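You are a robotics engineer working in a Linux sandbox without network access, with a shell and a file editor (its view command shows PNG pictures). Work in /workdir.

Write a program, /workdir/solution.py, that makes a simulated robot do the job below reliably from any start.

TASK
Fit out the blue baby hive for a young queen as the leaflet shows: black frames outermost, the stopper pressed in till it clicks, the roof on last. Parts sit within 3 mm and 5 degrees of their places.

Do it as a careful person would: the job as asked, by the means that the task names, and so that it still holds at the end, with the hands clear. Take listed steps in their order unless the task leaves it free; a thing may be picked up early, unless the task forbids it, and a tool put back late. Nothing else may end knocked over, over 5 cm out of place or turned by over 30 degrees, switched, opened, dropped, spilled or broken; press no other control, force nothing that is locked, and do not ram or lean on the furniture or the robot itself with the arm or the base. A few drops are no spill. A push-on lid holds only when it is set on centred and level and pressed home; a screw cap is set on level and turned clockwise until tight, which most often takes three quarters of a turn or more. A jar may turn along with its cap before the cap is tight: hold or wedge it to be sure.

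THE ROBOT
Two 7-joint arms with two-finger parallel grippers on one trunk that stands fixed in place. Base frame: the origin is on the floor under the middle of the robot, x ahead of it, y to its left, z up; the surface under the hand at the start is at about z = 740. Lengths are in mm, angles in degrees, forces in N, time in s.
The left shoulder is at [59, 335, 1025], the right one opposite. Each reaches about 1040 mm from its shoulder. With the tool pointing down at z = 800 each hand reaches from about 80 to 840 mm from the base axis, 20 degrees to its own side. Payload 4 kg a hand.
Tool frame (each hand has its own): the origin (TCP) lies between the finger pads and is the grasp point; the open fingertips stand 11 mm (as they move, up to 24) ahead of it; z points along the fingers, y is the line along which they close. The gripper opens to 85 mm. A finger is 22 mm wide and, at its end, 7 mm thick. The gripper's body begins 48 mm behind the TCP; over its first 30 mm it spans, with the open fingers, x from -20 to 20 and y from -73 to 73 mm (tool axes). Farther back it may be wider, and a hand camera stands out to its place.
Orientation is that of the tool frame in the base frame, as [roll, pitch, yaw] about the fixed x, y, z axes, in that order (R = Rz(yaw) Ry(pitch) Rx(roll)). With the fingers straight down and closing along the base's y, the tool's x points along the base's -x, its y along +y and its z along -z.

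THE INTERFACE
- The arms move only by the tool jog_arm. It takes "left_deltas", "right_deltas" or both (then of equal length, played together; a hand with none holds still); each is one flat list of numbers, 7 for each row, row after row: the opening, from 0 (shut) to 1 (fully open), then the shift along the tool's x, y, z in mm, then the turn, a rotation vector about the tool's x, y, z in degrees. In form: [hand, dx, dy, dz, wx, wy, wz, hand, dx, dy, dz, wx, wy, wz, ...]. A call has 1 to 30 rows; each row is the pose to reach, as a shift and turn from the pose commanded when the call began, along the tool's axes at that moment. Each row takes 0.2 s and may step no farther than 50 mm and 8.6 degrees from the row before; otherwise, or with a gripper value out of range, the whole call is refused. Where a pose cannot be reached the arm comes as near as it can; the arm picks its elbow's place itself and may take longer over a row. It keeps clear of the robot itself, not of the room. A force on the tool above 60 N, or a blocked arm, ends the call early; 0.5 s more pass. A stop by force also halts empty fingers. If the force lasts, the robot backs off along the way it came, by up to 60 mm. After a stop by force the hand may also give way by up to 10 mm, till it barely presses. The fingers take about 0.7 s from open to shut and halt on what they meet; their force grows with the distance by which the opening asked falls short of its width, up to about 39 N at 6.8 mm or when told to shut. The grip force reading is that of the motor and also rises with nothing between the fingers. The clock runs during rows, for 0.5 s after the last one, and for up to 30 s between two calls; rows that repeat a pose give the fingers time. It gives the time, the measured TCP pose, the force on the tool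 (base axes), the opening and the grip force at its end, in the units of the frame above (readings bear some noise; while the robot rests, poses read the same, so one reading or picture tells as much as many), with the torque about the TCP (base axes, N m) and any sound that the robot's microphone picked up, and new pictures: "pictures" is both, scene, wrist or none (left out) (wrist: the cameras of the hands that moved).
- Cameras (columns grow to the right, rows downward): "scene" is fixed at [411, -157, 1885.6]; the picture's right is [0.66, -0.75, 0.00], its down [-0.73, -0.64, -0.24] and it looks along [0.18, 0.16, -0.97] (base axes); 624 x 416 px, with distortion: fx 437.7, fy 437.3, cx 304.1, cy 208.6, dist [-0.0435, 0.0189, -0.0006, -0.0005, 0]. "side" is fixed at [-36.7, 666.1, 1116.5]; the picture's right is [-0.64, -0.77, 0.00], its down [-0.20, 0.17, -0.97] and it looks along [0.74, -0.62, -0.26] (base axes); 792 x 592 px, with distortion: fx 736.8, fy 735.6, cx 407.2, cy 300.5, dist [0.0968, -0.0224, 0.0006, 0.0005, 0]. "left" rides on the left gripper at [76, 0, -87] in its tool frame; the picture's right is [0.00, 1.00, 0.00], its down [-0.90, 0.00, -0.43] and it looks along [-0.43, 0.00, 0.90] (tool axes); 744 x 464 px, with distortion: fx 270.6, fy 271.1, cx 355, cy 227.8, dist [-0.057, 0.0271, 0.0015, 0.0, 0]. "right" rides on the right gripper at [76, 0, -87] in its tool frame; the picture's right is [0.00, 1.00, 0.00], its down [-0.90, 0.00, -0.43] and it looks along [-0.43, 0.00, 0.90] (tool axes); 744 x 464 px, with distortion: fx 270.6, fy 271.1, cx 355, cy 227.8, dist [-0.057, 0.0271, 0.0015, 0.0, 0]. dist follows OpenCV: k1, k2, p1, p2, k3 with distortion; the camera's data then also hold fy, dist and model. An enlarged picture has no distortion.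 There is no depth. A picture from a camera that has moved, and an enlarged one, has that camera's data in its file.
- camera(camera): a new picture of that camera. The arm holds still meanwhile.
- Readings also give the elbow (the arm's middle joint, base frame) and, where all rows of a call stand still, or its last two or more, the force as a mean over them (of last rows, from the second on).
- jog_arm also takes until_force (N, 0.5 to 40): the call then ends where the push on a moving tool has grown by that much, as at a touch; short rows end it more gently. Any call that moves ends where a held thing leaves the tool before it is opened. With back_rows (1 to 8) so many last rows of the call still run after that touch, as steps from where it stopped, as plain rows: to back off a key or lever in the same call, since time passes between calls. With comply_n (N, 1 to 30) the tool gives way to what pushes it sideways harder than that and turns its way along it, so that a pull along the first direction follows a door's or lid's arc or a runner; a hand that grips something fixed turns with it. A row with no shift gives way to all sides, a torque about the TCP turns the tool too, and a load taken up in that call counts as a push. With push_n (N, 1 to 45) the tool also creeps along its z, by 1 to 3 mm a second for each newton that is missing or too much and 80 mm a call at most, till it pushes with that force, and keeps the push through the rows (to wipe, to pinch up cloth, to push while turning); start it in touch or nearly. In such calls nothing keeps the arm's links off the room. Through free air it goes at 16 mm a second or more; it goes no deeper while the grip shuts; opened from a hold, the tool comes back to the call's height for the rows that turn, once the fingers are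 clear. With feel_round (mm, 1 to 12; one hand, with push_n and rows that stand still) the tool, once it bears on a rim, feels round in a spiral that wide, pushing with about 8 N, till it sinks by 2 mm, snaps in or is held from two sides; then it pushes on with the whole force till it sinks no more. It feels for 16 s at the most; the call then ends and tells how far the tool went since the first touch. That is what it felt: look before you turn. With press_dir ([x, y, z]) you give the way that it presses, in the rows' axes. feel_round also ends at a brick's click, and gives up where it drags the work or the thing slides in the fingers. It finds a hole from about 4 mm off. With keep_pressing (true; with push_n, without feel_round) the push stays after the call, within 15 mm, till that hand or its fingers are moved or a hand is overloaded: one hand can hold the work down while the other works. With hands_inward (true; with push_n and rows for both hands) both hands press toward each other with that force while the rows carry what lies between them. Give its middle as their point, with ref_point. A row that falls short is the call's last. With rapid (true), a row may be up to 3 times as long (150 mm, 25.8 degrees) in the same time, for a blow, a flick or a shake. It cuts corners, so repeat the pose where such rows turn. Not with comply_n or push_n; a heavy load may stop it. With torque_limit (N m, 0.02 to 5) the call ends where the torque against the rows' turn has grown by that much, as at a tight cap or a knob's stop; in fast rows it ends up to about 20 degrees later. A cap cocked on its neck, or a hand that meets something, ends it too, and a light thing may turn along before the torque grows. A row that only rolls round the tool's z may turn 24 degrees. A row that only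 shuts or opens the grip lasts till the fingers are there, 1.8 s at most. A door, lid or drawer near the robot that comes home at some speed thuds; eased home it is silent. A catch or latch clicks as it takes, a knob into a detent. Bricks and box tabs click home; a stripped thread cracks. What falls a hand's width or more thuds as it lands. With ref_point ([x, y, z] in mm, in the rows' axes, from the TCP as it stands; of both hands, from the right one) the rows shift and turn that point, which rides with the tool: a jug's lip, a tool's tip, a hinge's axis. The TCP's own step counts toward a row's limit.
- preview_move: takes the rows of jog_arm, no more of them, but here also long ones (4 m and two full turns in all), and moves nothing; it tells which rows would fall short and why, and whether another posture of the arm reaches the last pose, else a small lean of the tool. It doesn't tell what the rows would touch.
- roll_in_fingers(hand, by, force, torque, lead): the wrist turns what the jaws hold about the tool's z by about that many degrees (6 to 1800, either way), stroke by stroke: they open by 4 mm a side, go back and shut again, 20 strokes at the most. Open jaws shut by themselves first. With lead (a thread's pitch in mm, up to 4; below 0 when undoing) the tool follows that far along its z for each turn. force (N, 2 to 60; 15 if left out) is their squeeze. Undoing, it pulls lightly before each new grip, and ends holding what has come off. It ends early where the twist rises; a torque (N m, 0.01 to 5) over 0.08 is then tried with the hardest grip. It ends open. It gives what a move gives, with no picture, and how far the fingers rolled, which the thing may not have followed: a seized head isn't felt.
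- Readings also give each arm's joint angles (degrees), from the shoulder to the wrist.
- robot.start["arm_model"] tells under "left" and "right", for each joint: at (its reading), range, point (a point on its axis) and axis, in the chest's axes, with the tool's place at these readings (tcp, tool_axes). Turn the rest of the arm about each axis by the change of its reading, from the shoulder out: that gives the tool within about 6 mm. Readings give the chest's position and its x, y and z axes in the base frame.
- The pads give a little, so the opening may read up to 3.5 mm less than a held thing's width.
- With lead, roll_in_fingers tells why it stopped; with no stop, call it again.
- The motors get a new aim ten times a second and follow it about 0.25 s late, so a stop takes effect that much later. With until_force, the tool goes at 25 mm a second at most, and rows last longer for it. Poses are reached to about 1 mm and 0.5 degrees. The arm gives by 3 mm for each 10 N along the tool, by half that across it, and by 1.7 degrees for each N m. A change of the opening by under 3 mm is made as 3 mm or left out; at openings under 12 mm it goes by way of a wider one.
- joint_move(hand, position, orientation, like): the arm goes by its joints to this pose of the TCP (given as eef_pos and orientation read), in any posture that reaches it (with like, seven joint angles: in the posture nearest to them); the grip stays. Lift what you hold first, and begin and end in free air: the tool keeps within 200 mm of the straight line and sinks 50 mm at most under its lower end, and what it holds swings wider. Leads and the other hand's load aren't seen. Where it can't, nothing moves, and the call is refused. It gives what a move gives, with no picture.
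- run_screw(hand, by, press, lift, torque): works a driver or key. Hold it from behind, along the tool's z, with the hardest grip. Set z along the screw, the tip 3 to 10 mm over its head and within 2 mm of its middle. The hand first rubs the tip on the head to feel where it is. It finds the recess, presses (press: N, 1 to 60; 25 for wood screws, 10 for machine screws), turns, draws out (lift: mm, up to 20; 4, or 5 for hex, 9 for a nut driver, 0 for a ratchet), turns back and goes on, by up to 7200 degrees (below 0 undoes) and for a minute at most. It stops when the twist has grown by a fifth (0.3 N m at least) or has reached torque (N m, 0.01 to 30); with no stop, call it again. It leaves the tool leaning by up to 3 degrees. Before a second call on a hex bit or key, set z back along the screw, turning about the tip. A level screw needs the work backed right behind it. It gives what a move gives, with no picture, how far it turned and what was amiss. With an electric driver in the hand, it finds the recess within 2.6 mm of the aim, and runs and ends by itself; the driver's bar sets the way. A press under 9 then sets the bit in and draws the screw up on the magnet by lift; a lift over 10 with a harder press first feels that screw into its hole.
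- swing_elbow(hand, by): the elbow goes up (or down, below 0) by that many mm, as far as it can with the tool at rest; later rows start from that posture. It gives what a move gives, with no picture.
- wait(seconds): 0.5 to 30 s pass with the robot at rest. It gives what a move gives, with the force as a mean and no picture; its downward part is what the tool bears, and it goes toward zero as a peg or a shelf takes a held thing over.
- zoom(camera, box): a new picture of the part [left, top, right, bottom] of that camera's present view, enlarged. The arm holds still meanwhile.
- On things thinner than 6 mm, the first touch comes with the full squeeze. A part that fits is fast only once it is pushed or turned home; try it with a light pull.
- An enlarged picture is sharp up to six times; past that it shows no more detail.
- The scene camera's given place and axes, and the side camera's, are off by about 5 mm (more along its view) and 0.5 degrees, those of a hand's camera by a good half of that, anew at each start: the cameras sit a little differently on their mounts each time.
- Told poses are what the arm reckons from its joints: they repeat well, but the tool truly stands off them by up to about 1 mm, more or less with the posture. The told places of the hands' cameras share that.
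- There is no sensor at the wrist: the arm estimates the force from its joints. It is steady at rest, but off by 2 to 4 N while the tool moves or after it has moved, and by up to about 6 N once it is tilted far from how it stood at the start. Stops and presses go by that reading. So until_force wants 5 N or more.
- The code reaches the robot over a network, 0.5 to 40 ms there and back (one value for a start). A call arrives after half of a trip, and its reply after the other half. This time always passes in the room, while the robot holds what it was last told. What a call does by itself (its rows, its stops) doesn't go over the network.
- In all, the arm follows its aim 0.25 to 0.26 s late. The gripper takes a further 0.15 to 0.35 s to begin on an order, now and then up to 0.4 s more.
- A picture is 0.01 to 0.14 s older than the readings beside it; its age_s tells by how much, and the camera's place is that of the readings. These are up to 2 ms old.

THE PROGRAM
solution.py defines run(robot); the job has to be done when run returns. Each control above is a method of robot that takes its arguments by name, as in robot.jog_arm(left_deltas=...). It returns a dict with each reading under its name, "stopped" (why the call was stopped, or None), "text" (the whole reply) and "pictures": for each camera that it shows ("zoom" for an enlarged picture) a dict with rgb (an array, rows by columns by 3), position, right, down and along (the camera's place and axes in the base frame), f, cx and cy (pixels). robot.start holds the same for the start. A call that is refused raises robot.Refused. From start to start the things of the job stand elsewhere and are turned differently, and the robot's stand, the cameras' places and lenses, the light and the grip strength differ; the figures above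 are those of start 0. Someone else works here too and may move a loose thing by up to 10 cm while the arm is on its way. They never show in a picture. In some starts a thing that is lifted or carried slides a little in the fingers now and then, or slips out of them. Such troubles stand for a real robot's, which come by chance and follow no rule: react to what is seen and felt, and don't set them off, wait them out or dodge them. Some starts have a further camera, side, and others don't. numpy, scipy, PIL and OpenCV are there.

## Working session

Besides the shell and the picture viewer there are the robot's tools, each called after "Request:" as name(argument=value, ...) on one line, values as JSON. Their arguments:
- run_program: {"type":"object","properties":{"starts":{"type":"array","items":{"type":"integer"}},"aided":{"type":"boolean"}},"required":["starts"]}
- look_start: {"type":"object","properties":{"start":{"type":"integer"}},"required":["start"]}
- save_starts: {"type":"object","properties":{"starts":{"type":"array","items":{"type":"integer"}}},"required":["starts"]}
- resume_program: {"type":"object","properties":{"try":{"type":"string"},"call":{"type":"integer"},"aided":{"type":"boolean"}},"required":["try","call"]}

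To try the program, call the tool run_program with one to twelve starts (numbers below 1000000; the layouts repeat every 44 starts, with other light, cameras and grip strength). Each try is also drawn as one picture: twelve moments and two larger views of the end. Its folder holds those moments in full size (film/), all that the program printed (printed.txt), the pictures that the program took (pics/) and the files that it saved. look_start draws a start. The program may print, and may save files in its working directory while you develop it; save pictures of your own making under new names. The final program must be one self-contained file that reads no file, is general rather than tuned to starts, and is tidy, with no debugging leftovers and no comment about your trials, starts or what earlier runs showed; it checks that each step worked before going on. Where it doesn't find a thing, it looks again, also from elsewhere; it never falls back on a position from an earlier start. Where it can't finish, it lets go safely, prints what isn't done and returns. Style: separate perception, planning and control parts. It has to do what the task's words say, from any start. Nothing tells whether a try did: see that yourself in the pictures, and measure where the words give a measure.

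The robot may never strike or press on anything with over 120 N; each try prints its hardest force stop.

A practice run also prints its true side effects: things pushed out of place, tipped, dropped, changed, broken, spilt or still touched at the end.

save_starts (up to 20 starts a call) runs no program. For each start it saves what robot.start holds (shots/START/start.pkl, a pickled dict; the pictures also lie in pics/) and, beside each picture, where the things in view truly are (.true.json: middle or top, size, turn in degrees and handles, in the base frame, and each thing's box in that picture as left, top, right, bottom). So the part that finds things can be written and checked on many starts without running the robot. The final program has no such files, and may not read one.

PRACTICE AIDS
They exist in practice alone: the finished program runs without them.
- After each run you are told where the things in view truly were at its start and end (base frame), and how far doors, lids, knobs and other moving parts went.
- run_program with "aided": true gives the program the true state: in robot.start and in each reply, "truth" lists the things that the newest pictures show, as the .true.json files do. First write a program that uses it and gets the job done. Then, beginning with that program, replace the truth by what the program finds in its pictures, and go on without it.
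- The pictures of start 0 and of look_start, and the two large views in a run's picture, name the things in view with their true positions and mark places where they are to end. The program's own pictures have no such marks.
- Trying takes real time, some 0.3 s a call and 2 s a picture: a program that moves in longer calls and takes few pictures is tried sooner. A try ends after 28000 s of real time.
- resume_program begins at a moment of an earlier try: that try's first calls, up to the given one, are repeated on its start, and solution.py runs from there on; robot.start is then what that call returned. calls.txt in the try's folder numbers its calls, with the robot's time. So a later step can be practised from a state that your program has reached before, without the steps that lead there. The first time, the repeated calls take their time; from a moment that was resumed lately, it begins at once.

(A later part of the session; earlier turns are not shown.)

```bash
cd /workdir; cat src/a_geom.py src/b_shape.py src/c_kit.py
```

```text
"""Fits out the baby hive in the order of its leaflet.

Every part is found and measured by fitting its shape to the pictures of the
hand cameras. One hand works while the other watches from the side.
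"""
from collections import defaultdict
from dataclasses import astuple, dataclass, replace
from functools import lru_cache
from itertools import count as count_up, islice, product
from operator import itemgetter

import cv2
import numpy as np
from scipy.ndimage import gaussian_filter
from scipy.optimize import least_squares
from scipy.spatial import ConvexHull, cKDTree
from scipy.spatial.transform import Rotation

# ======================================================================
# Geometry (mm and degrees; poses are 4 x 4 matrices)
# ======================================================================

UP = np.array([0.0, 0.0, 1.0])
RIGHT_TURNS = Rotation.create_group("O").as_matrix()


def pose(rotation=None, position=(0.0, 0.0, 0.0)):
    matrix = np.eye(4)
    if rotation is not None:
        matrix[:3, :3] = rotation
    matrix[:3, 3] = position
    return matrix


def shift(x=0.0, y=0.0, z=0.0):
    return pose(None, (x, y, z))


def turn(axis, degrees):
    return pose(Rotation.from_euler(axis, degrees, degrees=True).as_matrix())


def upright(x, y, z, yaw):
    return shift(x, y, z) @ turn("z", yaw)


def inv(matrix):
    return pose(matrix[:3, :3].T, -matrix[:3, :3].T @ matrix[:3, 3])


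def nearest_rotation(matrix):
    left, _, right = np.linalg.svd(matrix)
    return left @ right


def apply(matrix, points):
    return np.asarray(points, float) @ matrix[:3, :3].T + matrix[:3, 3]


def from_twist(twist):
    """Pose from a shift and a rotation vector."""
    return pose(Rotation.from_rotvec(twist[3:], degrees=True).as_matrix(), twist[:3])


def to_twist(matrix):
    return np.r_[matrix[:3, 3], Rotation.from_matrix(matrix[:3, :3]).as_rotvec(degrees=True)]


def gap(first, second):
    """Distance and angle between two poses."""
    twist = to_twist(inv(first) @ second)
    return np.linalg.norm(twist[:3]), np.linalg.norm(twist[3:])


def yaw_of(matrix):
    return np.degrees(np.arctan2(matrix[1, 0], matrix[0, 0]))


def lean_of(matrix):
    return np.degrees(np.arccos(np.clip(matrix[2, 2], -1.0, 1.0)))


def wrap(degrees, period=360.0):
    return (degrees + period / 2) % period - period / 2


def unit(vectors):
    return vectors / np.maximum(np.linalg.norm(vectors, axis=-1, keepdims=True), 1e-9)


# ======================================================================
# Shapes: unions of convex solids
# ======================================================================

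@dataclass
class Solid:
    corners: np.ndarray
    colour: str = ""


def block(xs, ys, zs, colour="", bevel=0.0):
    """A box, with all its edges bevelled on request."""
    corners = np.array(list(product(xs, ys, zs)), float)
    if bevel:
        inward = np.sign(corners.mean(0) - corners) * bevel
        corners = np.concatenate([corners + inward * (1 - axis) for axis in np.eye(3)])
    return Solid(corners, colour)


def stack(levels, colour=""):
    """The hull of level rectangles, each given as (xs, ys, z)."""
    corners = [(x, y, z) for xs, ys, z in levels for x in xs for y in ys]
    return Solid(np.array(corners, float), colour)


def ring(radius, z, x=0.0, sides=32):
    angles = np.arange(sides) * 2 * np.pi / sides
    return np.c_[x + radius * np.cos(angles), radius * np.sin(angles), np.full(sides, z)]


def turned(profile, colour=""):
    """A round solid from pairs of radius and height."""
    return Solid(np.concatenate([ring(radius, z) for radius, z in profile]), colour)


def both(half):
    return (-half, half)


def mirrored(side, *values):
    return tuple(side * value for value in values)


class Shape:
    """Solids, with points sampled along their edges and on their faces."""

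    def __init__(self, solids, lines=(), spacing=3.0):
        self.solids = solids
        self.hulls = [ConvexHull(solid.corners) for solid in solids]
        planes = [np.unique(hull.equations.round(5), axis=0) for hull in self.hulls]
        self.first_plane = np.cumsum([0] + [len(group) for group in planes[:-1]])
        self.planes = np.concatenate(planes).astype(np.float32)
        self.corners = np.concatenate([solid.corners for solid in solids])
        self.low, self.high = self.corners.min(0), self.corners.max(0)
        self.centre = (self.low + self.high) / 2
        self.radius = np.linalg.norm(self.high - self.centre)
        self.box = np.array(list(product(*zip(self.low, self.high))))
        self.spacing = spacing
        self._sample_edges(lines)
        self._sample_faces()

    def distance(self, points):
        """Distance of points from the shape: negative inside, too small off corners."""
        heights = np.asarray(points, np.float32) @ self.planes[:, :3].T + self.planes[:, 3]
        return np.maximum.reduceat(heights, self.first_plane, axis=1).min(1)

    def hides(self, points, eye, skin=0.15):
        """Which of the points the shape hides from the eye."""
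        return self.front(points, eye, skin) > 0

    def front(self, points, eye, skin=0.15):
        """How far along the way from each point to the eye the shape ends; 0 if it isn't on it."""
        rays = eye - points
        share = np.clip(((self.centre - points) * rays).sum(1) / (rays * rays).sum(1), 0, 1)
        near = np.linalg.norm(points + share[:, None] * rays - self.centre, axis=1) < self.radius
        fronts = np.zeros(len(points))
        if near.any():
            normals, offsets = self.planes[:, :3], self.planes[:, 3] + np.float32(skin)
            start = points[near].astype(np.float32) @ normals.T + offsets
            end = normals @ eye.astype(np.float32) + offsets
            with np.errstate(divide="ignore", invalid="ignore"):
                crossing = start / (start - end)
            enter = np.where(start > 0, np.where(end > 0, 2, crossing), 0)
            leave = np.where((end > 0) & (start <= 0), crossing, 1)
            enter = np.maximum.reduceat(enter, self.first_plane, axis=1)
            leave = np.minimum.reduceat(leave, self.first_plane, axis=1)
            fronts[near] = np.where(enter < leave, leave, 0).max(1)
        return fronts

    def _along(self, first, second):
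        count = max(1, round(np.linalg.norm(second - first) / self.spacing))
        return first + ((np.arange(count) + 0.5) / count)[:, None] * (second - first)

    def _sample_edges(self, lines):
        rows, colours = [], []
        for solid, hull in zip(self.solids, self.hulls):
            for face, neighbours in enumerate(hull.neighbors):
                for corner, other in enumerate(neighbours):
                    normals = hull.equations[[face, other], :3]
                    if other < face or normals[0] @ normals[1] > 0.9995:
                        continue
                    first, second = solid.corners[np.delete(hull.simplices[face], corner)]
                    for point in self._along(first, second):
                        rows.append((point, unit(second - first), *normals))
                        colours.append(solid.colour)
        points, _, first, second = np.array(rows).transpose(1, 0, 2)
        cosine = (first * second).sum(1, keepdims=True)
        into_first, into_second = unit(cosine * first - second), unit(cosine * second - first)
        first_covered, second_covered, buried = (
            self.distance(points + 0.3 * way) < 0
            for way in (first + into_first, second + into_second, first + second))
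        convex = ~(first_covered | second_covered | buried)
        concave = buried & (first_covered ^ second_covered)
        kept = np.flatnonzero(convex | concave)
        rows, colours = [rows[i] for i in kept], [colours[i] for i in kept]
        concave = list(concave[kept])
        for line in lines:
            for first, second in zip(line[:-1], line[1:]):
                for point in self._along(first, second):
                    rows.append((point, unit(second - first), UP, UP))
                    colours.append("")
                    concave.append(True)
        self.edge, self.tangent, self.first, self.second = np.array(rows).transpose(1, 0, 2)
        self.edge_colour, self.concave = np.array(colours), np.array(concave)
        self.drawn = np.arange(len(rows)) >= len(kept)
        self.sharp = (self.first * self.second).sum(1) < 0.85

    def _sample_faces(self, count=400):
        triangles = np.concatenate([s.corners[h.simplices] for s, h in zip(self.solids, self.hulls)])
        normals = np.concatenate([hull.equations[:, :3] for hull in self.hulls])
        colours = np.repeat([s.colour for s in self.solids], [len(h.simplices) for h in self.hulls])
        sides = triangles[:, 1:] - triangles[:, :1]
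        areas = np.linalg.norm(np.cross(sides[:, 0], sides[:, 1]), axis=1)
        random = np.random.default_rng(0)
        picks = random.choice(len(areas), count, p=areas / areas.sum())
        points = (random.dirichlet(np.ones(3), count)[:, :, None] * triangles[picks]).sum(1)
        free = self.distance(points + 0.3 * normals[picks]) > 0
        self.face, self.face_colour = points[free], colours[picks][free]
        self.face_normal = normals[picks][free]
        self.core = self.face - 1.5 * self.face_normal


# ======================================================================
# The kit and the gripper. Each part's origin is the middle of its foot;
# the hive's x runs to the right along its front wall, its y to the back.
# ======================================================================

TABLE_Z = 740.0
FARTHEST_X = 880.0
BOARD_THICKNESS = 8.0
RIM_Z = 115.0
NOTCH_X = (-95.0, -59.0, -23.0, 13.0, 49.0)
GUIDE_X = 59.0
FEED_HOLE_X = 94.0
RACK_X = (-100.0, -50.0, 0.0, 50.0, 100.0)
RACK_Y = 78.0


def hive_shape():
    solids = [block(both(116), both(53), (0, 10))]
    gaps = [-116.0] + [x + half for x in NOTCH_X for half in both(9.7)] + [65.0]
    posts = ((65.0, 71.7), (76.7, 83.5))
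    for side in (-1, 1):
        rail = mirrored(side, 46, 53)
        solids += [block(both(126), mirrored(side, 53, 63), (0, RIM_Z), "blue"),
                   block(mirrored(side, 116, 126), both(53), (0, RIM_Z), "blue"),
                   block((-116, 65), rail, (83, 96.2)),
                   block((83.5, 116), mirrored(side, 45, 53), (10, 60))]
        teeth = [(xs, 96.2, 103) for xs in zip(gaps[::2], gaps[1::2])]
        for (left, right), foot, top in teeth + [(xs, 10, 104) for xs in posts]:
            solids.append(stack([((left, right), rail, foot), ((left, right), rail, 99),
                                 ((left + 2, right - 2), rail, top)]))
    for x in both(GUIDE_X):
        solids.append(block((x - 27, x + 27), (-71.6, -63), (0, 12)))
        for side in (-1, 1):
            solids += [block((x + side * 21, x + side * 27), (-71.6, -63), (12, 41.5)),
                       block((x + side * 16, x + side * 21), (-71.6, -68), (12, 39.5))]
    solids.append(block((-GUIDE_X - 27, -GUIDE_X + 27), (-85, -71.6), (0, 11), "yellow"))
    return Shape(solids, spacing=4.0)


def comb_board_shape():
    solids = [block(both(140), both(145), (0, BOARD_THICKNESS), "black", bevel=1.5)]
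    for side in (-1, 1):
        rail = (RACK_Y + side * 46, RACK_Y + side * 54)
        solids.append(block(both(130), rail, (81, 93.5), "wood"))
        solids += [block(mirrored(end, 122, 130), rail, (8, 81), "wood") for end in (-1, 1)]
        solids.append(block((-45 + side * 2.5, -45 + side * 8.5), (-120, -40), (8, 28), "wood"))
        solids += [block((5, 51), (y + side * 2.5, y + side * 8.5), (8, 26), "wood")
                   for y in (-34, -104)]
    return Shape(solids, spacing=4.0)


def frame_shape(colour, sheet):
    foot = [(both(6), both(40), 0), (both(9), both(43), 2.2), (both(9), both(43), 7.5)]
    return Shape([block(both(9), both(52), (74.4, 85), colour),
                  block(both(9), (-43, -36), (7.5, 74.4), colour),
                  block(both(9), (36, 43), (7.5, 74.4), colour),
                  stack(foot, colour),
                  block(both(sheet), both(36), (7.5, 74.4))])


def excluder_shape():
    foot = [(both(1.5), both(48), 0), (both(2), both(52), 4), (both(2), both(52), 12)]
    solids = [stack(foot), block(both(2), both(52), (80, 96), "white"),
              block(both(2), both(52), (12, 80))]
    window = ((-40, 12), (-40, 80), (40, 80), (40, 12), (-40, 12))
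    return Shape(solids, lines=[np.array([(x, y, z) for y, z in window], float) for x in both(2)])


def feeder_shape():
    solids = [block(both(12), both(41), (0, 3), "green"),
              block(both(12), both(3), (3, 70), "green"),
              block(both(11.2), both(3), (70, 96), "green", bevel=0.6)]
    for side in (-1, 1):
        solids += [block(mirrored(side, 12, 15), both(44), (0, 70), "green"),
                   block(both(12), mirrored(side, 41, 44), (0, 70), "green")]
    return Shape(solids, spacing=2.5)


def fondant_shape():
    inner, outer = (both(9), both(16)), (both(10.5), both(17.5))
    levels = [(*inner, 0), (*outer, 1.5), (*outer, 70.5), (*inner, 72)]
    return Shape([stack(levels, "cream")], spacing=2.0)


def slide_shape(colour):
    plate = [(both(16), both(1.5), 0), (both(20), both(2), 4.5), (both(20), both(2), 54)]
    return Shape([stack(plate, colour), block(both(6), (-24, -1), (42, 54), colour, bevel=1.0)],
                 spacing=1.5)


def cover_shape():
    hole = ring(11.8, 6, FEED_HOLE_X)
    return Shape([block(both(115), both(52), (0, 6), "wood"),
                  turned([(8, 6), (8, 20.5), (6.5, 22)], "brown")],
                 lines=[np.r_[hole, hole[:1]]])


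def roof_shape():
    solids = [block(both(136), both(73), (34, 40), "grey"),
              block(both(50), both(9), (39, 58), "brown", bevel=1.8)]
    for side in (-1, 1):
        solids += [block(both(135.6), mirrored(side, 64.6, 72.6), (0, 34), "grey"),
                   block(mirrored(side, 127.6, 135.6), both(64.6), (0, 34), "grey")]
    return Shape(solids, spacing=4.0)


HIVE = hive_shape()
COMB_BOARD = comb_board_shape()
EXCLUDER = excluder_shape()
FEEDER = feeder_shape()
FONDANT = fondant_shape()
COMB_FRAME = frame_shape("wood", 6.3)
BLACK_FRAME = frame_shape("black", 1.0)
ENTRANCE_SLIDE = slide_shape("yellow")
VENT_SLIDE = slide_shape("red")
COVER = cover_shape()
STOPPER = Shape([turned([(10.5, 0), (11.6, 1.2), (11.6, 6)], "orange"),
                 turned([(16, 6), (16, 16.5), (14.5, 18)], "orange")], spacing=2.0)
ROOF = roof_shape()
TABLE = Shape([block((0, 600), both(600), (-2, 0), "wood")], spacing=5.0)

RACK = [(x, RACK_Y, 18.0) for x in RACK_X]
SLIDE_SLOTS = [(28.0, y, BOARD_THICKNESS) for y in (-34.0, -104.0)]
HOLDERS = {COMB_FRAME: RACK, BLACK_FRAME: RACK, EXCLUDER: [(-45.0, -80.0, BOARD_THICKNESS)],
           ENTRANCE_SLIDE: SLIDE_SLOTS, VENT_SLIDE: SLIDE_SLOTS}


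def finger_reach(width):
    """How far the fingertips stand ahead of the TCP at an opening."""
    return 24.0 - 13.0 * (max(width - 10.0, 0.0) / 75.0) ** 2


@lru_cache(maxsize=None)
def gripper_shape(width):
    """The gripper and the wrist behind it, in the tool frame."""
    pad, tip = width / 2, finger_reach(width)
    solids = [turned([(38, -72), (45, -150), (45, -330)]),
              block((60, 100), both(22), (-135, -104)),
              block((-55, -20), both(32), (-124, -87))]
    for side in (-1, 1):
        solids += [
            block(both(11), mirrored(side, pad, pad + 7), (tip - 37.5, tip)),
            block(both(7.5), mirrored(side, pad + 7, pad + 13.5), (tip - 40, tip - 6)),
            stack([(both(19.5), mirrored(side, pad + 1, pad + 14), tip - 38),
                   (both(19.5), mirrored(side, 5, 20), -78)]),
            stack([(both(14), mirrored(side, pad + 14, pad + 30), tip - 43),
                   (both(14), mirrored(side, pad + 14, pad + 34), tip - 51),
                   (both(14), mirrored(side, 40, 66 + width / 12), -60),
                   (both(14), mirrored(side, 25, 66 + width / 12), -80)])]
    return Shape(solids)


@dataclass(eq=False)
class Thing:
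    """A shape at a pose. It looks the same when turned about its z by the symmetry."""
    name: str
    shape: Shape
    pose: np.ndarray = None
    symmetry: float = 360.0
    reversible: bool = False

    def points(self, local):
        return apply(self.pose, local)

    def middle(self):
        return self.points(self.shape.centre)

    def box(self, margin=0.0):
        return self.points(self.shape.box + margin * np.sign(self.shape.box - self.shape.centre))

    def at(self, new_pose):
        return replace(self, pose=new_pose)

    def twins(self):
        """The moves within its own frame that leave it looking the same."""
        turns = [turn("z", angle) for angle in np.arange(0, 360, max(self.symmetry, 20))]
        flip = shift(z=self.shape.high[2]) @ turn("x", 180)
        return turns + [flip @ each for each in turns if self.reversible]

    def face(self, yaw):
        """Of its poses that look the same, takes the one nearest to a yaw."""
        rest = wrap(yaw - yaw_of(self.pose))
        self.pose = self.pose @ turn("z", rest - wrap(rest, self.symmetry))


def depth_of_points(points, shape, margin=25.0):
    """The least distance of points from a shape, up to the margin."""
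    near = points[((points > shape.low - margin) & (points < shape.high + margin)).all(1)]
    return min(margin, shape.distance(near).min()) if len(near) else margin


def clearance(thing, others):
    """The least distance between a thing and others; negative where they overlap."""
    least = 25.0
    for other in others:
        if other is not thing:
            into_other = inv(other.pose) @ thing.pose
            least = min(least, depth_of_points(apply(into_other, thing.shape.edge), other.shape),
                        depth_of_points(apply(inv(into_other), other.shape.edge), thing.shape))
    return least


def overlaps(thing, others):
    """Whether a good part of a thing lies within another one."""
    core = thing.points(thing.shape.core)
    return any((other.shape.distance(apply(inv(other.pose), core)) < 0).mean() > 0.2
               for other in others)


def lowest(thing):
    return thing.points(thing.shape.corners)[:, 2].min()


def headroom(thing, others):
    """The least distance of a thing from the table and from others."""
    return min(lowest(thing) - TABLE_Z, clearance(thing, others))


def resting(thing, others):
    """A thing's pose, lifted out of what it rests on as far as a measurement may be off."""
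    lift = max(range(4), key=lambda z: min(headroom(thing.at(shift(z=z) @ thing.pose), others), -0.3) - z / 2)
    return shift(z=lift) @ thing.pose
```

```bash
cd /workdir; cat src/g_plan.py src/f_scene.py
```

```text
# ======================================================================
# Planning
# ======================================================================

SHORTEST_STRETCH, LONGEST_STRETCH, FULL_STRETCH = 320.0, 715.0, 730.0
FULL_OPENING = 85.3
LIKED_POSTURE = (-45.0, 40.0, -70.0, 110.0, 85.0, 45.0, -75.0)
JOINT_MARGINS = np.array([13.0, 13.0, 13.0, 2.0, 13.0, 13.0, 13.0])
TRUNK_FRONT, TRUNK_TOP = 215.0, 815.0
EASY_LEAN = 65.0
HAND_ROOMS = (5.0, 3.0)
OVERHANG_DEPTH = 20.0
NO_PICK = 1000.0


def tool_turn(heading, tilt):
    """A tool with its camera on top, the fingers leaning towards the heading by the tilt."""
    return turn("z", heading) @ turn("y", -tilt) @ turn("x", 180)


class Chain:
    """The kinematics of one arm."""

    def __init__(self, model, chest):
        self.rest, self.limits = np.array(model["at"]), np.array(model["range"])
        self.points = apply(chest, model["point"])
        self.axes = unit(np.array(model["axis"])) @ chest[:3, :3].T
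        self.tool = chest @ pose(nearest_rotation(np.transpose(model["tool_axes"])), model["tcp"])
        self.shoulder, self.wrist = self.points[1], apply(inv(self.tool), self.points[5])

    def stretch(self, tool):
        """Distance from shoulder to wrist at a pose of the tool."""
        return np.linalg.norm(apply(tool, self.wrist) - self.shoulder)

    def drawn_in(self, tool):
        """A pose moved level towards the shoulder, as far as it lies out of reach."""
        x, y, z = apply(tool, self.wrist) - self.shoulder
        excess = max(0.0, np.hypot(x, y) - np.sqrt(max(FULL_STRETCH ** 2 - z ** 2, 1.0)))
        return shift(*(-excess * unit(np.array([x, y])))) @ tool

    def forward(self, angles):
        turns = Rotation.from_rotvec(self.axes * (angles - self.rest)[:, None], degrees=True)
        link, points, axes = np.eye(4), [], []
        for rotation, point, axis in zip(turns.as_matrix(), self.points, self.axes):
            points.append(apply(link, point))
            axes.append(link[:3, :3] @ axis)
            link = link @ pose(rotation, point - rotation @ point)
        return link @ self.tool, np.array(points), np.array(axes)

    def solve(self, target):
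        """Joint angles for a pose of the tool, near the liked ones and clear of their limits."""
        angles = np.array(LIKED_POSTURE)
        for count in range(80):
            tool, points, axes = self.forward(angles)
            error = np.r_[(target[:3, 3] - tool[:3, 3]) / 300,
                          Rotation.from_matrix(target[:3, :3] @ tool[:3, :3].T).as_rotvec()]
            jacobian = np.r_[np.cross(axes, tool[:3, 3] - points).T / 300, axes.T]
            inverse = jacobian.T @ np.linalg.inv(jacobian @ jacobian.T + 1e-3 * np.eye(6))
            step = np.degrees(inverse @ error)
            if count < 60:
                step += 0.3 * (np.eye(7) - inverse @ jacobian) @ (LIKED_POSTURE - angles)
            step *= min(1.0, 15 / max(abs(step).max(), 1e-9))
            angles = np.clip(angles + step, self.limits[:, 0] + JOINT_MARGINS, self.limits[:, 1] - JOINT_MARGINS)
        return angles

    def reaches(self, target):
        x, _, z = apply(target, self.wrist)
        return (x > TRUNK_FRONT or z > TRUNK_TOP) and max(gap(self.forward(self.solve(target))[0], target)) < 2


@dataclass(frozen=True, eq=False)
class Grip:
    """A way to hold a part: the tool's pose in it, its width there, and how poor the hold is.

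    A soft part must not be squeezed.
    """
    tool: np.ndarray
    width: float
    cost: float = 0.0
    soft: bool = False

    @property
    def approach_opening(self):
        return self.width + 14

    @property
    def release_opening(self):
        return max(self.width + 5, 13)

    @property
    def closings(self):
        """The openings to ask for, one after another, till the jaws hold."""
        return self.width - np.arange(0.6, 4.5, 0.3) if self.soft else [0.0]

    def centred(self, hold):
        """A part's pose in the tool, squared up and centred as the jaws do it."""
        pinch = apply(self.tool, (0, 0, finger_reach(self.width) - 5))
        level = Rotation.from_rotvec(np.cross(hold[:3, :3] @ self.tool[:3, 1], (0, 1, 0))).as_matrix()
        rotation = level @ hold[:3, :3]
        return pose(rotation, apply(hold, pinch) * (1, 0, 1) - rotation @ pinch)

    def play(self, slide, swing):
        """The spread of a held part that may slide between the pads and swing about their line."""
        across = abs(self.tool[:3, 1])
        return np.r_[0.8 * across + slide * (1 - across), swing * across + 0.8 * (1 - across)]

    def twinned(self, twin):
        return replace(self, tool=twin @ self.tool)


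def top_grips(corner, width, tilts=(40, 35, 45, 30, 50), heading=90.0, soft=False):
    """Grips from above with the pads' lowest corner at a point, the best tilt first."""
    from_corner = shift(11, 0, -finger_reach(width))
    return [Grip(shift(*corner) @ tool_turn(heading, tilt) @ from_corner, width, 0.5 * rank, soft)
            for rank, tilt in enumerate(tilts)]


def face_grips(shape, axis, low, high, soft):
    """Grips, from all sides, on the two faces of a shape that lie at these places along an axis."""
    across, plane, width = np.eye(3)[axis], np.delete(np.eye(3), axis, axis=0), high - low
    ranges = [np.arange(first + 0.5, last, 1.5) for first, last in zip(plane @ shape.low, plane @ shape.high)]
    cells = np.array(list(product(*ranges))) @ plane

    def filled(*levels):
        return np.array([shape.distance(cells + level * across) < 0 for level in levels])

    blocked = filled(*(level for out in (0.6, 4, 8, 12) for level in (low - out, high + out))).any(0)
    faces, blocked = cells[filled(low + 0.3, high - 0.3).all(0) & ~blocked], cells[blocked]
    middle = (low + high) / 2 * across
    for angle in np.radians(np.arange(0, 360, 15) if len(faces) else []):
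        ahead = (np.cos(angle), np.sin(angle)) @ plane
        rotation = np.c_[np.cross(across, ahead), across, ahead]
        (xs, _, zs), (blocked_xs, _, blocked_zs) = (faces @ rotation).T, (blocked @ rotation).T
        best = {}
        for x, depth in product(np.arange(xs.min() - 7, xs.max() + 7, 1.0), (10, 20)):
            under = abs(xs - x) < 11
            tip = min(zs[under].min(initial=1e3) + depth,
                      blocked_zs[abs(blocked_xs - x) < 12.8].min(initial=1e3) - 2)
            under &= zs < tip
            if under.sum() < 16:
                continue
            lever = np.linalg.norm(faces[under].mean(0) + middle - shape.centre)
            cost = 600 / under.sum() + 0.1 * lever + 0.8 * abs(xs[under].mean() - x)
            key = round(x / 12), depth
            best[key] = min(best.get(key, (np.inf,)), (cost, x, tip))
        for (cost, x, tip), roll in product(set(best.values()), (0, 180)):
            tool = pose(rotation, middle) @ shift(x, 0, tip - finger_reach(width)) @ turn("z", roll)
            yield Grip(tool, width, cost, soft)


@lru_cache(maxsize=None)
def any_grips(shape, soft):
    """Grips on all pairs of opposite faces that fit between the jaws, the best first."""
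    bodies = [solid.corners for solid in shape.solids] + [shape.corners]
    spans = {(axis, corners[:, axis].min(), corners[:, axis].max())
             for corners in bodies for axis in range(3) if np.ptp(corners[:, axis]) <= 72}
    grips = [grip for span in sorted(spans) for grip in face_grips(shape, *span, soft)]
    return sorted(grips, key=lambda grip: grip.cost)


@dataclass(eq=False)
class Step:
    """One line of the leaflet, with the grips that can set the part in its place.

    Gates are offsets from the place at which the part is aligned on its way there.
    """
    part: Thing
    grips: list
    base: Thing
    place: np.ndarray
    gates: tuple

    def target(self, offset=(0.0, 0.0, 0.0)):
        return self.base.pose @ shift(*offset) @ self.place

    def within(self, tolerance):
        """Whether the part's middle is within so many mm and degrees of its place."""
        middle = shift(*self.part.shape.centre)
        return any(np.less(gap(self.target() @ middle, self.part.pose @ twin @ middle), tolerance).all()
                   for twin in self.part.twins())


def leaflet(scene):
    """The steps of the job, in their order."""
    def over(*heights):
        return tuple((0.0, 0.0, height) for height in heights)

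    hive, black = scene.hive, scene.black_frames
    steps = [Step(scene.excluder, top_grips((0, 0, 80), 4), hive, shift(74.2, 0, 10), over(130, 111)),
             Step(scene.feeder, top_grips((-4, 0, 84), 6, (40, 45, 35, 50), 0), hive,
                  shift(99.5, 0, 10), ((-3, 0, 130), (-3, 0, 111), (-0.5, 0, 56)))]
    steps += [Step(fondant, top_grips((0, 0, 60), 21, soft=True), scene.feeder, shift(0, 22 * side, 3),
                   ((-1, 3 * side, 127), (0, side, 73)))
              for fondant, side in zip(scene.fondants, (1, -1))]
    steps += [Step(frame, top_grips((0, 0, 74), 18), hive, shift(x, 0, 21.8), over(118, 24))
              for frame, x in zip([black[0], *scene.comb_frames, black[1]], NOTCH_X)]
    steps += [Step(slide, top_grips((0, -23, 37), 12, (40, 35, 45, 30, 50, 60)), hive,
                   shift(x, -65.4, 12), ((0, -12, 128), (0, -4, 41), (0, 0, 34)))
              for slide, x in zip((scene.entrance, scene.vent), both(GUIDE_X))]
    return steps + [
        Step(scene.cover, top_grips((0, 0, 7.5), 16, (35, 30, 40, 25, 45)), hive,
             shift(z=106.8), over(34, 14)),
        Step(scene.stopper, top_grips((0, 0, 8), 32, (30, 25, 35, 40, 45)), scene.cover,
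             upright(FEED_HOLE_X, 0, 0.6, 35), over(34, 12)),
        Step(scene.roof, top_grips((0, 0, 41.5), 18, (10, 20, 30, 40, 50, 60), 180), hive,
             shift(z=103), over(37, 18))]


def gripper_at(tool, opening):
    return Thing("gripper", gripper_shape(round(opening)), tool)


def raised(chain, tool, carried, height):
    """The pose over a tool's at which the things that move with it are above a height."""
    return chain.drawn_in(shift(z=max(0.0, height - min(map(lowest, carried)))) @ tool)


def release_height(tool, openings, obstacles, margin=1.2):
    """By how much a tool has to stay above a pose for its fingers to clear the obstacles."""
    for height in np.arange(0.0, 70.0):
        grippers = [gripper_at(shift(z=height) @ tool, opening) for opening in openings]
        if all(clearance(gripper, obstacles) >= margin for gripper in grippers):
            return height
    return 70.0


def strain(chain, tools, spare=0.0):
    """By how many mm the worst of some poses lies outside an arm's easy reach."""
    stretches = [chain.stretch(tool) for tool in tools]
    return max(0.0, spare + max(max(stretches) - LONGEST_STRETCH, SHORTEST_STRETCH - min(stretches)))


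def easiest_grip(chain, grips, poses, obstacles):
    """The first grip that is clear at the first of a part's poses and reaches them all."""
    def cost(grip):
        tools = [part_pose @ grip.tool for part_pose in poses]
        room = clearance(gripper_at(tools[0], grip.approach_opening), obstacles)
        return strain(chain, tools) + 20 * max(0.0, 2.0 - room)

    return min(grips, key=cost)


def wall_grip(scene, chain, side, goal):
    """A grip by which an arm can slide the hive by the end wall on its side; None if there is no room."""
    hive = scene.hive
    obstacles = [thing for thing in scene.known() if thing is not hive]
    grips = top_grips((-121.0 * side, 0, 98), 10) + top_grips((-121.0 * side, 0, 108.5), 10, (15, 25, 35, 45))
    grip = easiest_grip(chain, grips, [hive.pose, goal], obstacles)
    return grip if clearance(gripper_at(hive.pose @ grip.tool, grip.approach_opening), obstacles) > 0 else None


def near_origin(hive, origin):
    return bool(gap(hive.pose, origin)[0] < 45)


def plan_hive_pose(scene, steps, chains, origin):
    """The pose nearest to the hive's present one at which the arms reach all places.

    It stays near the hive's origin, clear of the other things and no farther back than it was.
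    """
    hive, demands = scene.hive, []
    places = {step.part: step.place for step in leaflet(scene)}
    for step, chain in zip(steps, chains):
        place = places.get(step.base, np.eye(4)) @ shift(*step.gates[0]) @ step.place
        tools = [grip.tool for grip in step.grips]
        demands.append((chain, np.array([apply(place @ tool, chain.wrist) for tool in tools]),
                        np.array([chain.stretch(step.part.pose @ tool) for tool in tools])))

    def cost(trial):
        needs = [np.maximum(np.linalg.norm(apply(trial, wrists) - chain.shoulder, axis=1), picks).min()
                 for chain, wrists, picks in demands]
        distance, angle = gap(hive.pose, trial)
        return sum(max(0.0, need - LONGEST_STRETCH) for need in needs) + 0.03 * distance + 0.08 * angle

    fixed = [other for other in scene.others(hive) if clearance(hive, [other]) > -3]
    grasps = [gripper_at(step.part.pose @ step.grips[0].tool, step.grips[0].approach_opening)
              for step in steps]
    spaces = [(things, min(room, clearance(hive, things))) for things, room in ((fixed, 15), (grasps, 8))]
    back = max(hive.at(origin).box()[:, 0].max(), hive.box()[:, 0].max()) + 3
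    offsets = [(x, y) for x, y in product(range(-40, 41, 8), repeat=2) if np.hypot(x, y) <= 40]
    trials = [shift(x, y) @ origin @ turn("z", yaw) for x, y in offsets for yaw in range(-21, 22, 3)]
    for trial in sorted([hive.pose] * near_origin(hive, origin) + trials, key=cost):
        moved = hive.at(trial)
        if moved.box()[:, 0].max() <= back and all(clearance(moved, things) >= room - 0.5
                                                   for things, room in spaces):
            return trial
    return hive.pose if near_origin(hive, origin) else origin


def hive_moves(scene):
    """Poses, aside or nearer to the robot, to which the hive can be slid for a while."""
    hive, others = scene.hive, scene.others(scene.hive)
    room = min(clearance(hive, others) - 1, 8)

    def clear(ahead, aside):
        halfway, moved = (hive.at(shift(share * ahead, share * aside) @ hive.pose) for share in (0.5, 1))
        on_table = apply(inv(scene.table.pose), moved.box())[:, 0].min() > 0
        return on_table and min(clearance(halfway, others), clearance(moved, others)) > room

    for aside in (0, -30, 30):
        aheads = [ahead for ahead in range(0, -111, -10) if np.hypot(ahead, aside) > 25 and clear(ahead, aside)]
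        for ahead in sorted({*aheads[::5], *aheads[-1:]}):
            yield shift(ahead, aside) @ hive.pose


class Scene:
    """The things of the job, and which of them rest on which."""

    def __init__(self):
        self.hive = Thing("hive", HIVE)
        self.board = Thing("comb board", COMB_BOARD)
        self.table = Thing("table", TABLE, shift(z=TABLE_Z))
        self.excluder = Thing("queen excluder", EXCLUDER, symmetry=180)
        self.feeder = Thing("feeder", FEEDER, symmetry=180)
        self.fondants = [Thing("fondant block", FONDANT, symmetry=180, reversible=True)
                         for _ in range(2)]
        self.black_frames = [Thing("black frame", BLACK_FRAME, symmetry=180) for _ in range(2)]
        self.comb_frames = [Thing("comb frame", COMB_FRAME, symmetry=180) for _ in range(3)]
        self.entrance = Thing("entrance slide", ENTRANCE_SLIDE)
        self.vent = Thing("vent slide", VENT_SLIDE)
        self.cover = Thing("inner cover", COVER)
        self.stopper = Thing("stopper", STOPPER, symmetry=1e-3)
        self.roof = Thing("roof", ROOF, symmetry=180)
        self.inner_parts = [*self.black_frames, *self.comb_frames, self.excluder, self.feeder,
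                            *self.fondants, self.entrance, self.vent]
        self.top_parts = [self.roof, self.cover, self.stopper]
        self.seats = {}
        self.last_seen = {}
        self.palettes = defaultdict(lambda: defaultdict(list))

    def known(self):
        things = [self.hive, self.board, *self.inner_parts, *self.top_parts]
        return [thing for thing in things if thing.pose is not None]

    def lose(self, thing):
        """Forgets a thing's pose, but not where to look for it."""
        if thing.pose is not None:
            self.last_seen[thing] = thing.at(thing.pose)
        self.seats.pop(thing, None)
        thing.pose = None

    def skyline(self, held):
        """The height above which a hand meets nothing; a lost part may lie on top of all others."""
        tops = [thing.box()[:, 2].max() for thing in self.known() if thing not in held]
        lost = any(thing.pose is None for thing in self.last_seen if thing is not self.board)
        return max(tops + [TABLE_Z + RIM_Z]) + (100 if lost else 25)

    def learn(self, views, thing):
        """Notes the colours that a thing has in this light."""
        for colour, rgb, _ in face_colours(views, thing, self.known()):
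            self.palettes[thing.shape][colour].append(colour_bins(rgb))

    def seat(self, part, base):
        self.seats[part] = base, inv(base.pose) @ part.pose

    def follow(self):
        """Takes the things that rest on others along with them."""
        for part, (base, relative) in self.seats.items():
            part.pose = base.pose @ relative

    def riders(self, base):
        direct = [part for part, (under, _) in self.seats.items() if under is base]
        return direct + [rider for part in direct for rider in self.riders(part)]

    def in_hive(self, part):
        return (abs(apply(inv(self.hive.pose), part.middle())[:2]) < HIVE.high[:2]).all()

    def holders(self, thing):
        """The poses in which the comb board's holders would keep a thing."""
        if self.board.pose is None:
            return []
        return [self.board.pose @ shift(*place) for place in HOLDERS.get(thing.shape, ())]

    def others(self, thing):
        """All known things but this one and those that rest on it."""
        left_out = [thing] + self.riders(thing)
        return [other for other in self.known() if other not in left_out]

    def search(self, views, thing, region, spread=STANDING):
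        """Looks for a thing that stands anywhere in a region; tells whether it was found."""
        others = self.others(thing)
        found = best_match(views, thing, self.holders(thing), others, spread)
        if found is None:
            heights = (0.0,) if thing in (self.hive, self.board) else (BOARD_THICKNESS, 0.0)
            spots = [spot for view in views for spot in candidates(
                view, thing.shape, shift(z=TABLE_Z + heights[0]), region, max(thing.symmetry, 1), 4)]
            flips = (0, 180) if thing.symmetry == 360 else (0,)
            guesses = [spot @ upright(0, 0, height - heights[0], flip)
                       for spot in spots for height in heights for flip in flips]
            found = best_match(views, thing, guesses, others, spread)
        if found is not None:
            thing.pose = found
            self.follow()
            self.learn(views, thing)
        return found is not None

    def find_table_edge(self, views, spot):
        """Fits the table's front edge near a spot; tells whether it was found."""
        guesses = [shift(spot[0] + offset, spot[1], TABLE_Z) for offset in range(-80, 81, 20)]
        found = best_match(views, self.table, guesses, self.known(), TABLE_EDGE)
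        if found is not None:
            self.table.pose = found
        return found is not None

    def landing(self, falling):
        """The pose at which a thing that falls straight down first meets something."""
        while headroom(falling, self.known()) > 3:
            falling = falling.at(shift(z=-3) @ falling.pose)
        return falling.pose

    def hunt(self, views, part, low, high, hints):
        """Poses in which a part may lie within a box, with their evidence, the best first."""
        others = self.others(part)
        hunt = Hunt(views, part, others, self.palettes[part.shape])

        def rated(guesses):
            for guess in guesses:
                trial = part.at(guess)
                proof = fit_loosely(views, trial, others)
                sunk = np.clip(-1.5 - headroom(trial, others), 0, 8)
                merit = hunt.rate(trial) + 3 * proof.edges + 0.3 * np.log1p(proof.length) - 0.05 * sunk
                trial.pose = resting(trial, others)
                if trial.middle()[0] < FARTHEST_X + 5 and not overlaps(trial, others):
                    yield -merit - 0.03 * trial.pose[2, 2], trial, proof

        ranking = sorted(rated([*hints, *hunt.guesses(low, high, hints)]), key=itemgetter(0))
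        if ranking:
            ranking += rated(hunt.look_alikes(ranking[0][1]))
        return [(trial, proof) for _, trial, proof in sorted(ranking, key=itemgetter(0))]

    def confirm(self, views, thing, spread=STANDING):
        """Fits a thing near its known pose; tells whether the last view shows it there."""
        known = thing.pose
        fit(views, thing, self.known(), spread)
        seen = evidence(views[-1:], thing, self.known()).confirms
        if seen:
            self.learn(views[-1:], thing)
        else:
            thing.pose = known
        self.follow()
        return seen

    def confirm_fallen(self, views, part):
        """Fits a fallen part near its known pose; tells whether the views show it there."""
        trial, others = part.at(part.pose), self.others(part)
        seen = fit_loosely(views, trial, others).proves
        if seen:
            part.pose = resting(trial, others)
        return seen

    def track(self, views, thing, *spreads, least=0.0):
        """Fits a thing near its known pose, which stays if the views don't bear out a new one."""
        trial = thing.at(thing.pose)
        proof = fit(views, trial, [other for other in self.known() if other is not thing], *spreads)
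        if not proof.confirms or proof.score < least:
            return False
        thing.pose = trial.pose
        if thing in self.seats:
            self.seat(thing, self.seats[thing][0])
        self.follow()
        return True

    def settle(self, views, part, place, heights):
        """Fits a part in its place or, if it clearly stands higher, there; tells if it was seen."""
        others, seated = self.others(part), part.at(place)
        proof = fit(views, seated, others, SEATED)
        found = best_match(views, part, [shift(z=height) @ place for height in heights], others, SETTLED)
        rival = 0.0 if found is None else evidence(views, part.at(found), others).edges
        if proof.confirms and proof.edges > rival - 0.07:
            found = seated.pose
        if found is not None:
            part.pose = found
        return found is not None

    def register(self, own, watching):
        """Finds the hive in a watching view and, if they show it well, in the working hand's own.

        The two arms reckon a little differently. Returns what takes the watcher's reckoning
        into the worker's, or None if the hive isn't seen.
        """
        if not self.track([watching], self.hive, NUDGED, SHOVED):
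            return None
        watched = self.hive.pose
        if evidence(own, self.hive, self.known()).length > 900:
            self.track(own, self.hive, (1.5, 1.5, 1.5, 0.15, 0.15, 0.3), least=0.45)
        return self.hive.pose @ inv(watched)
```

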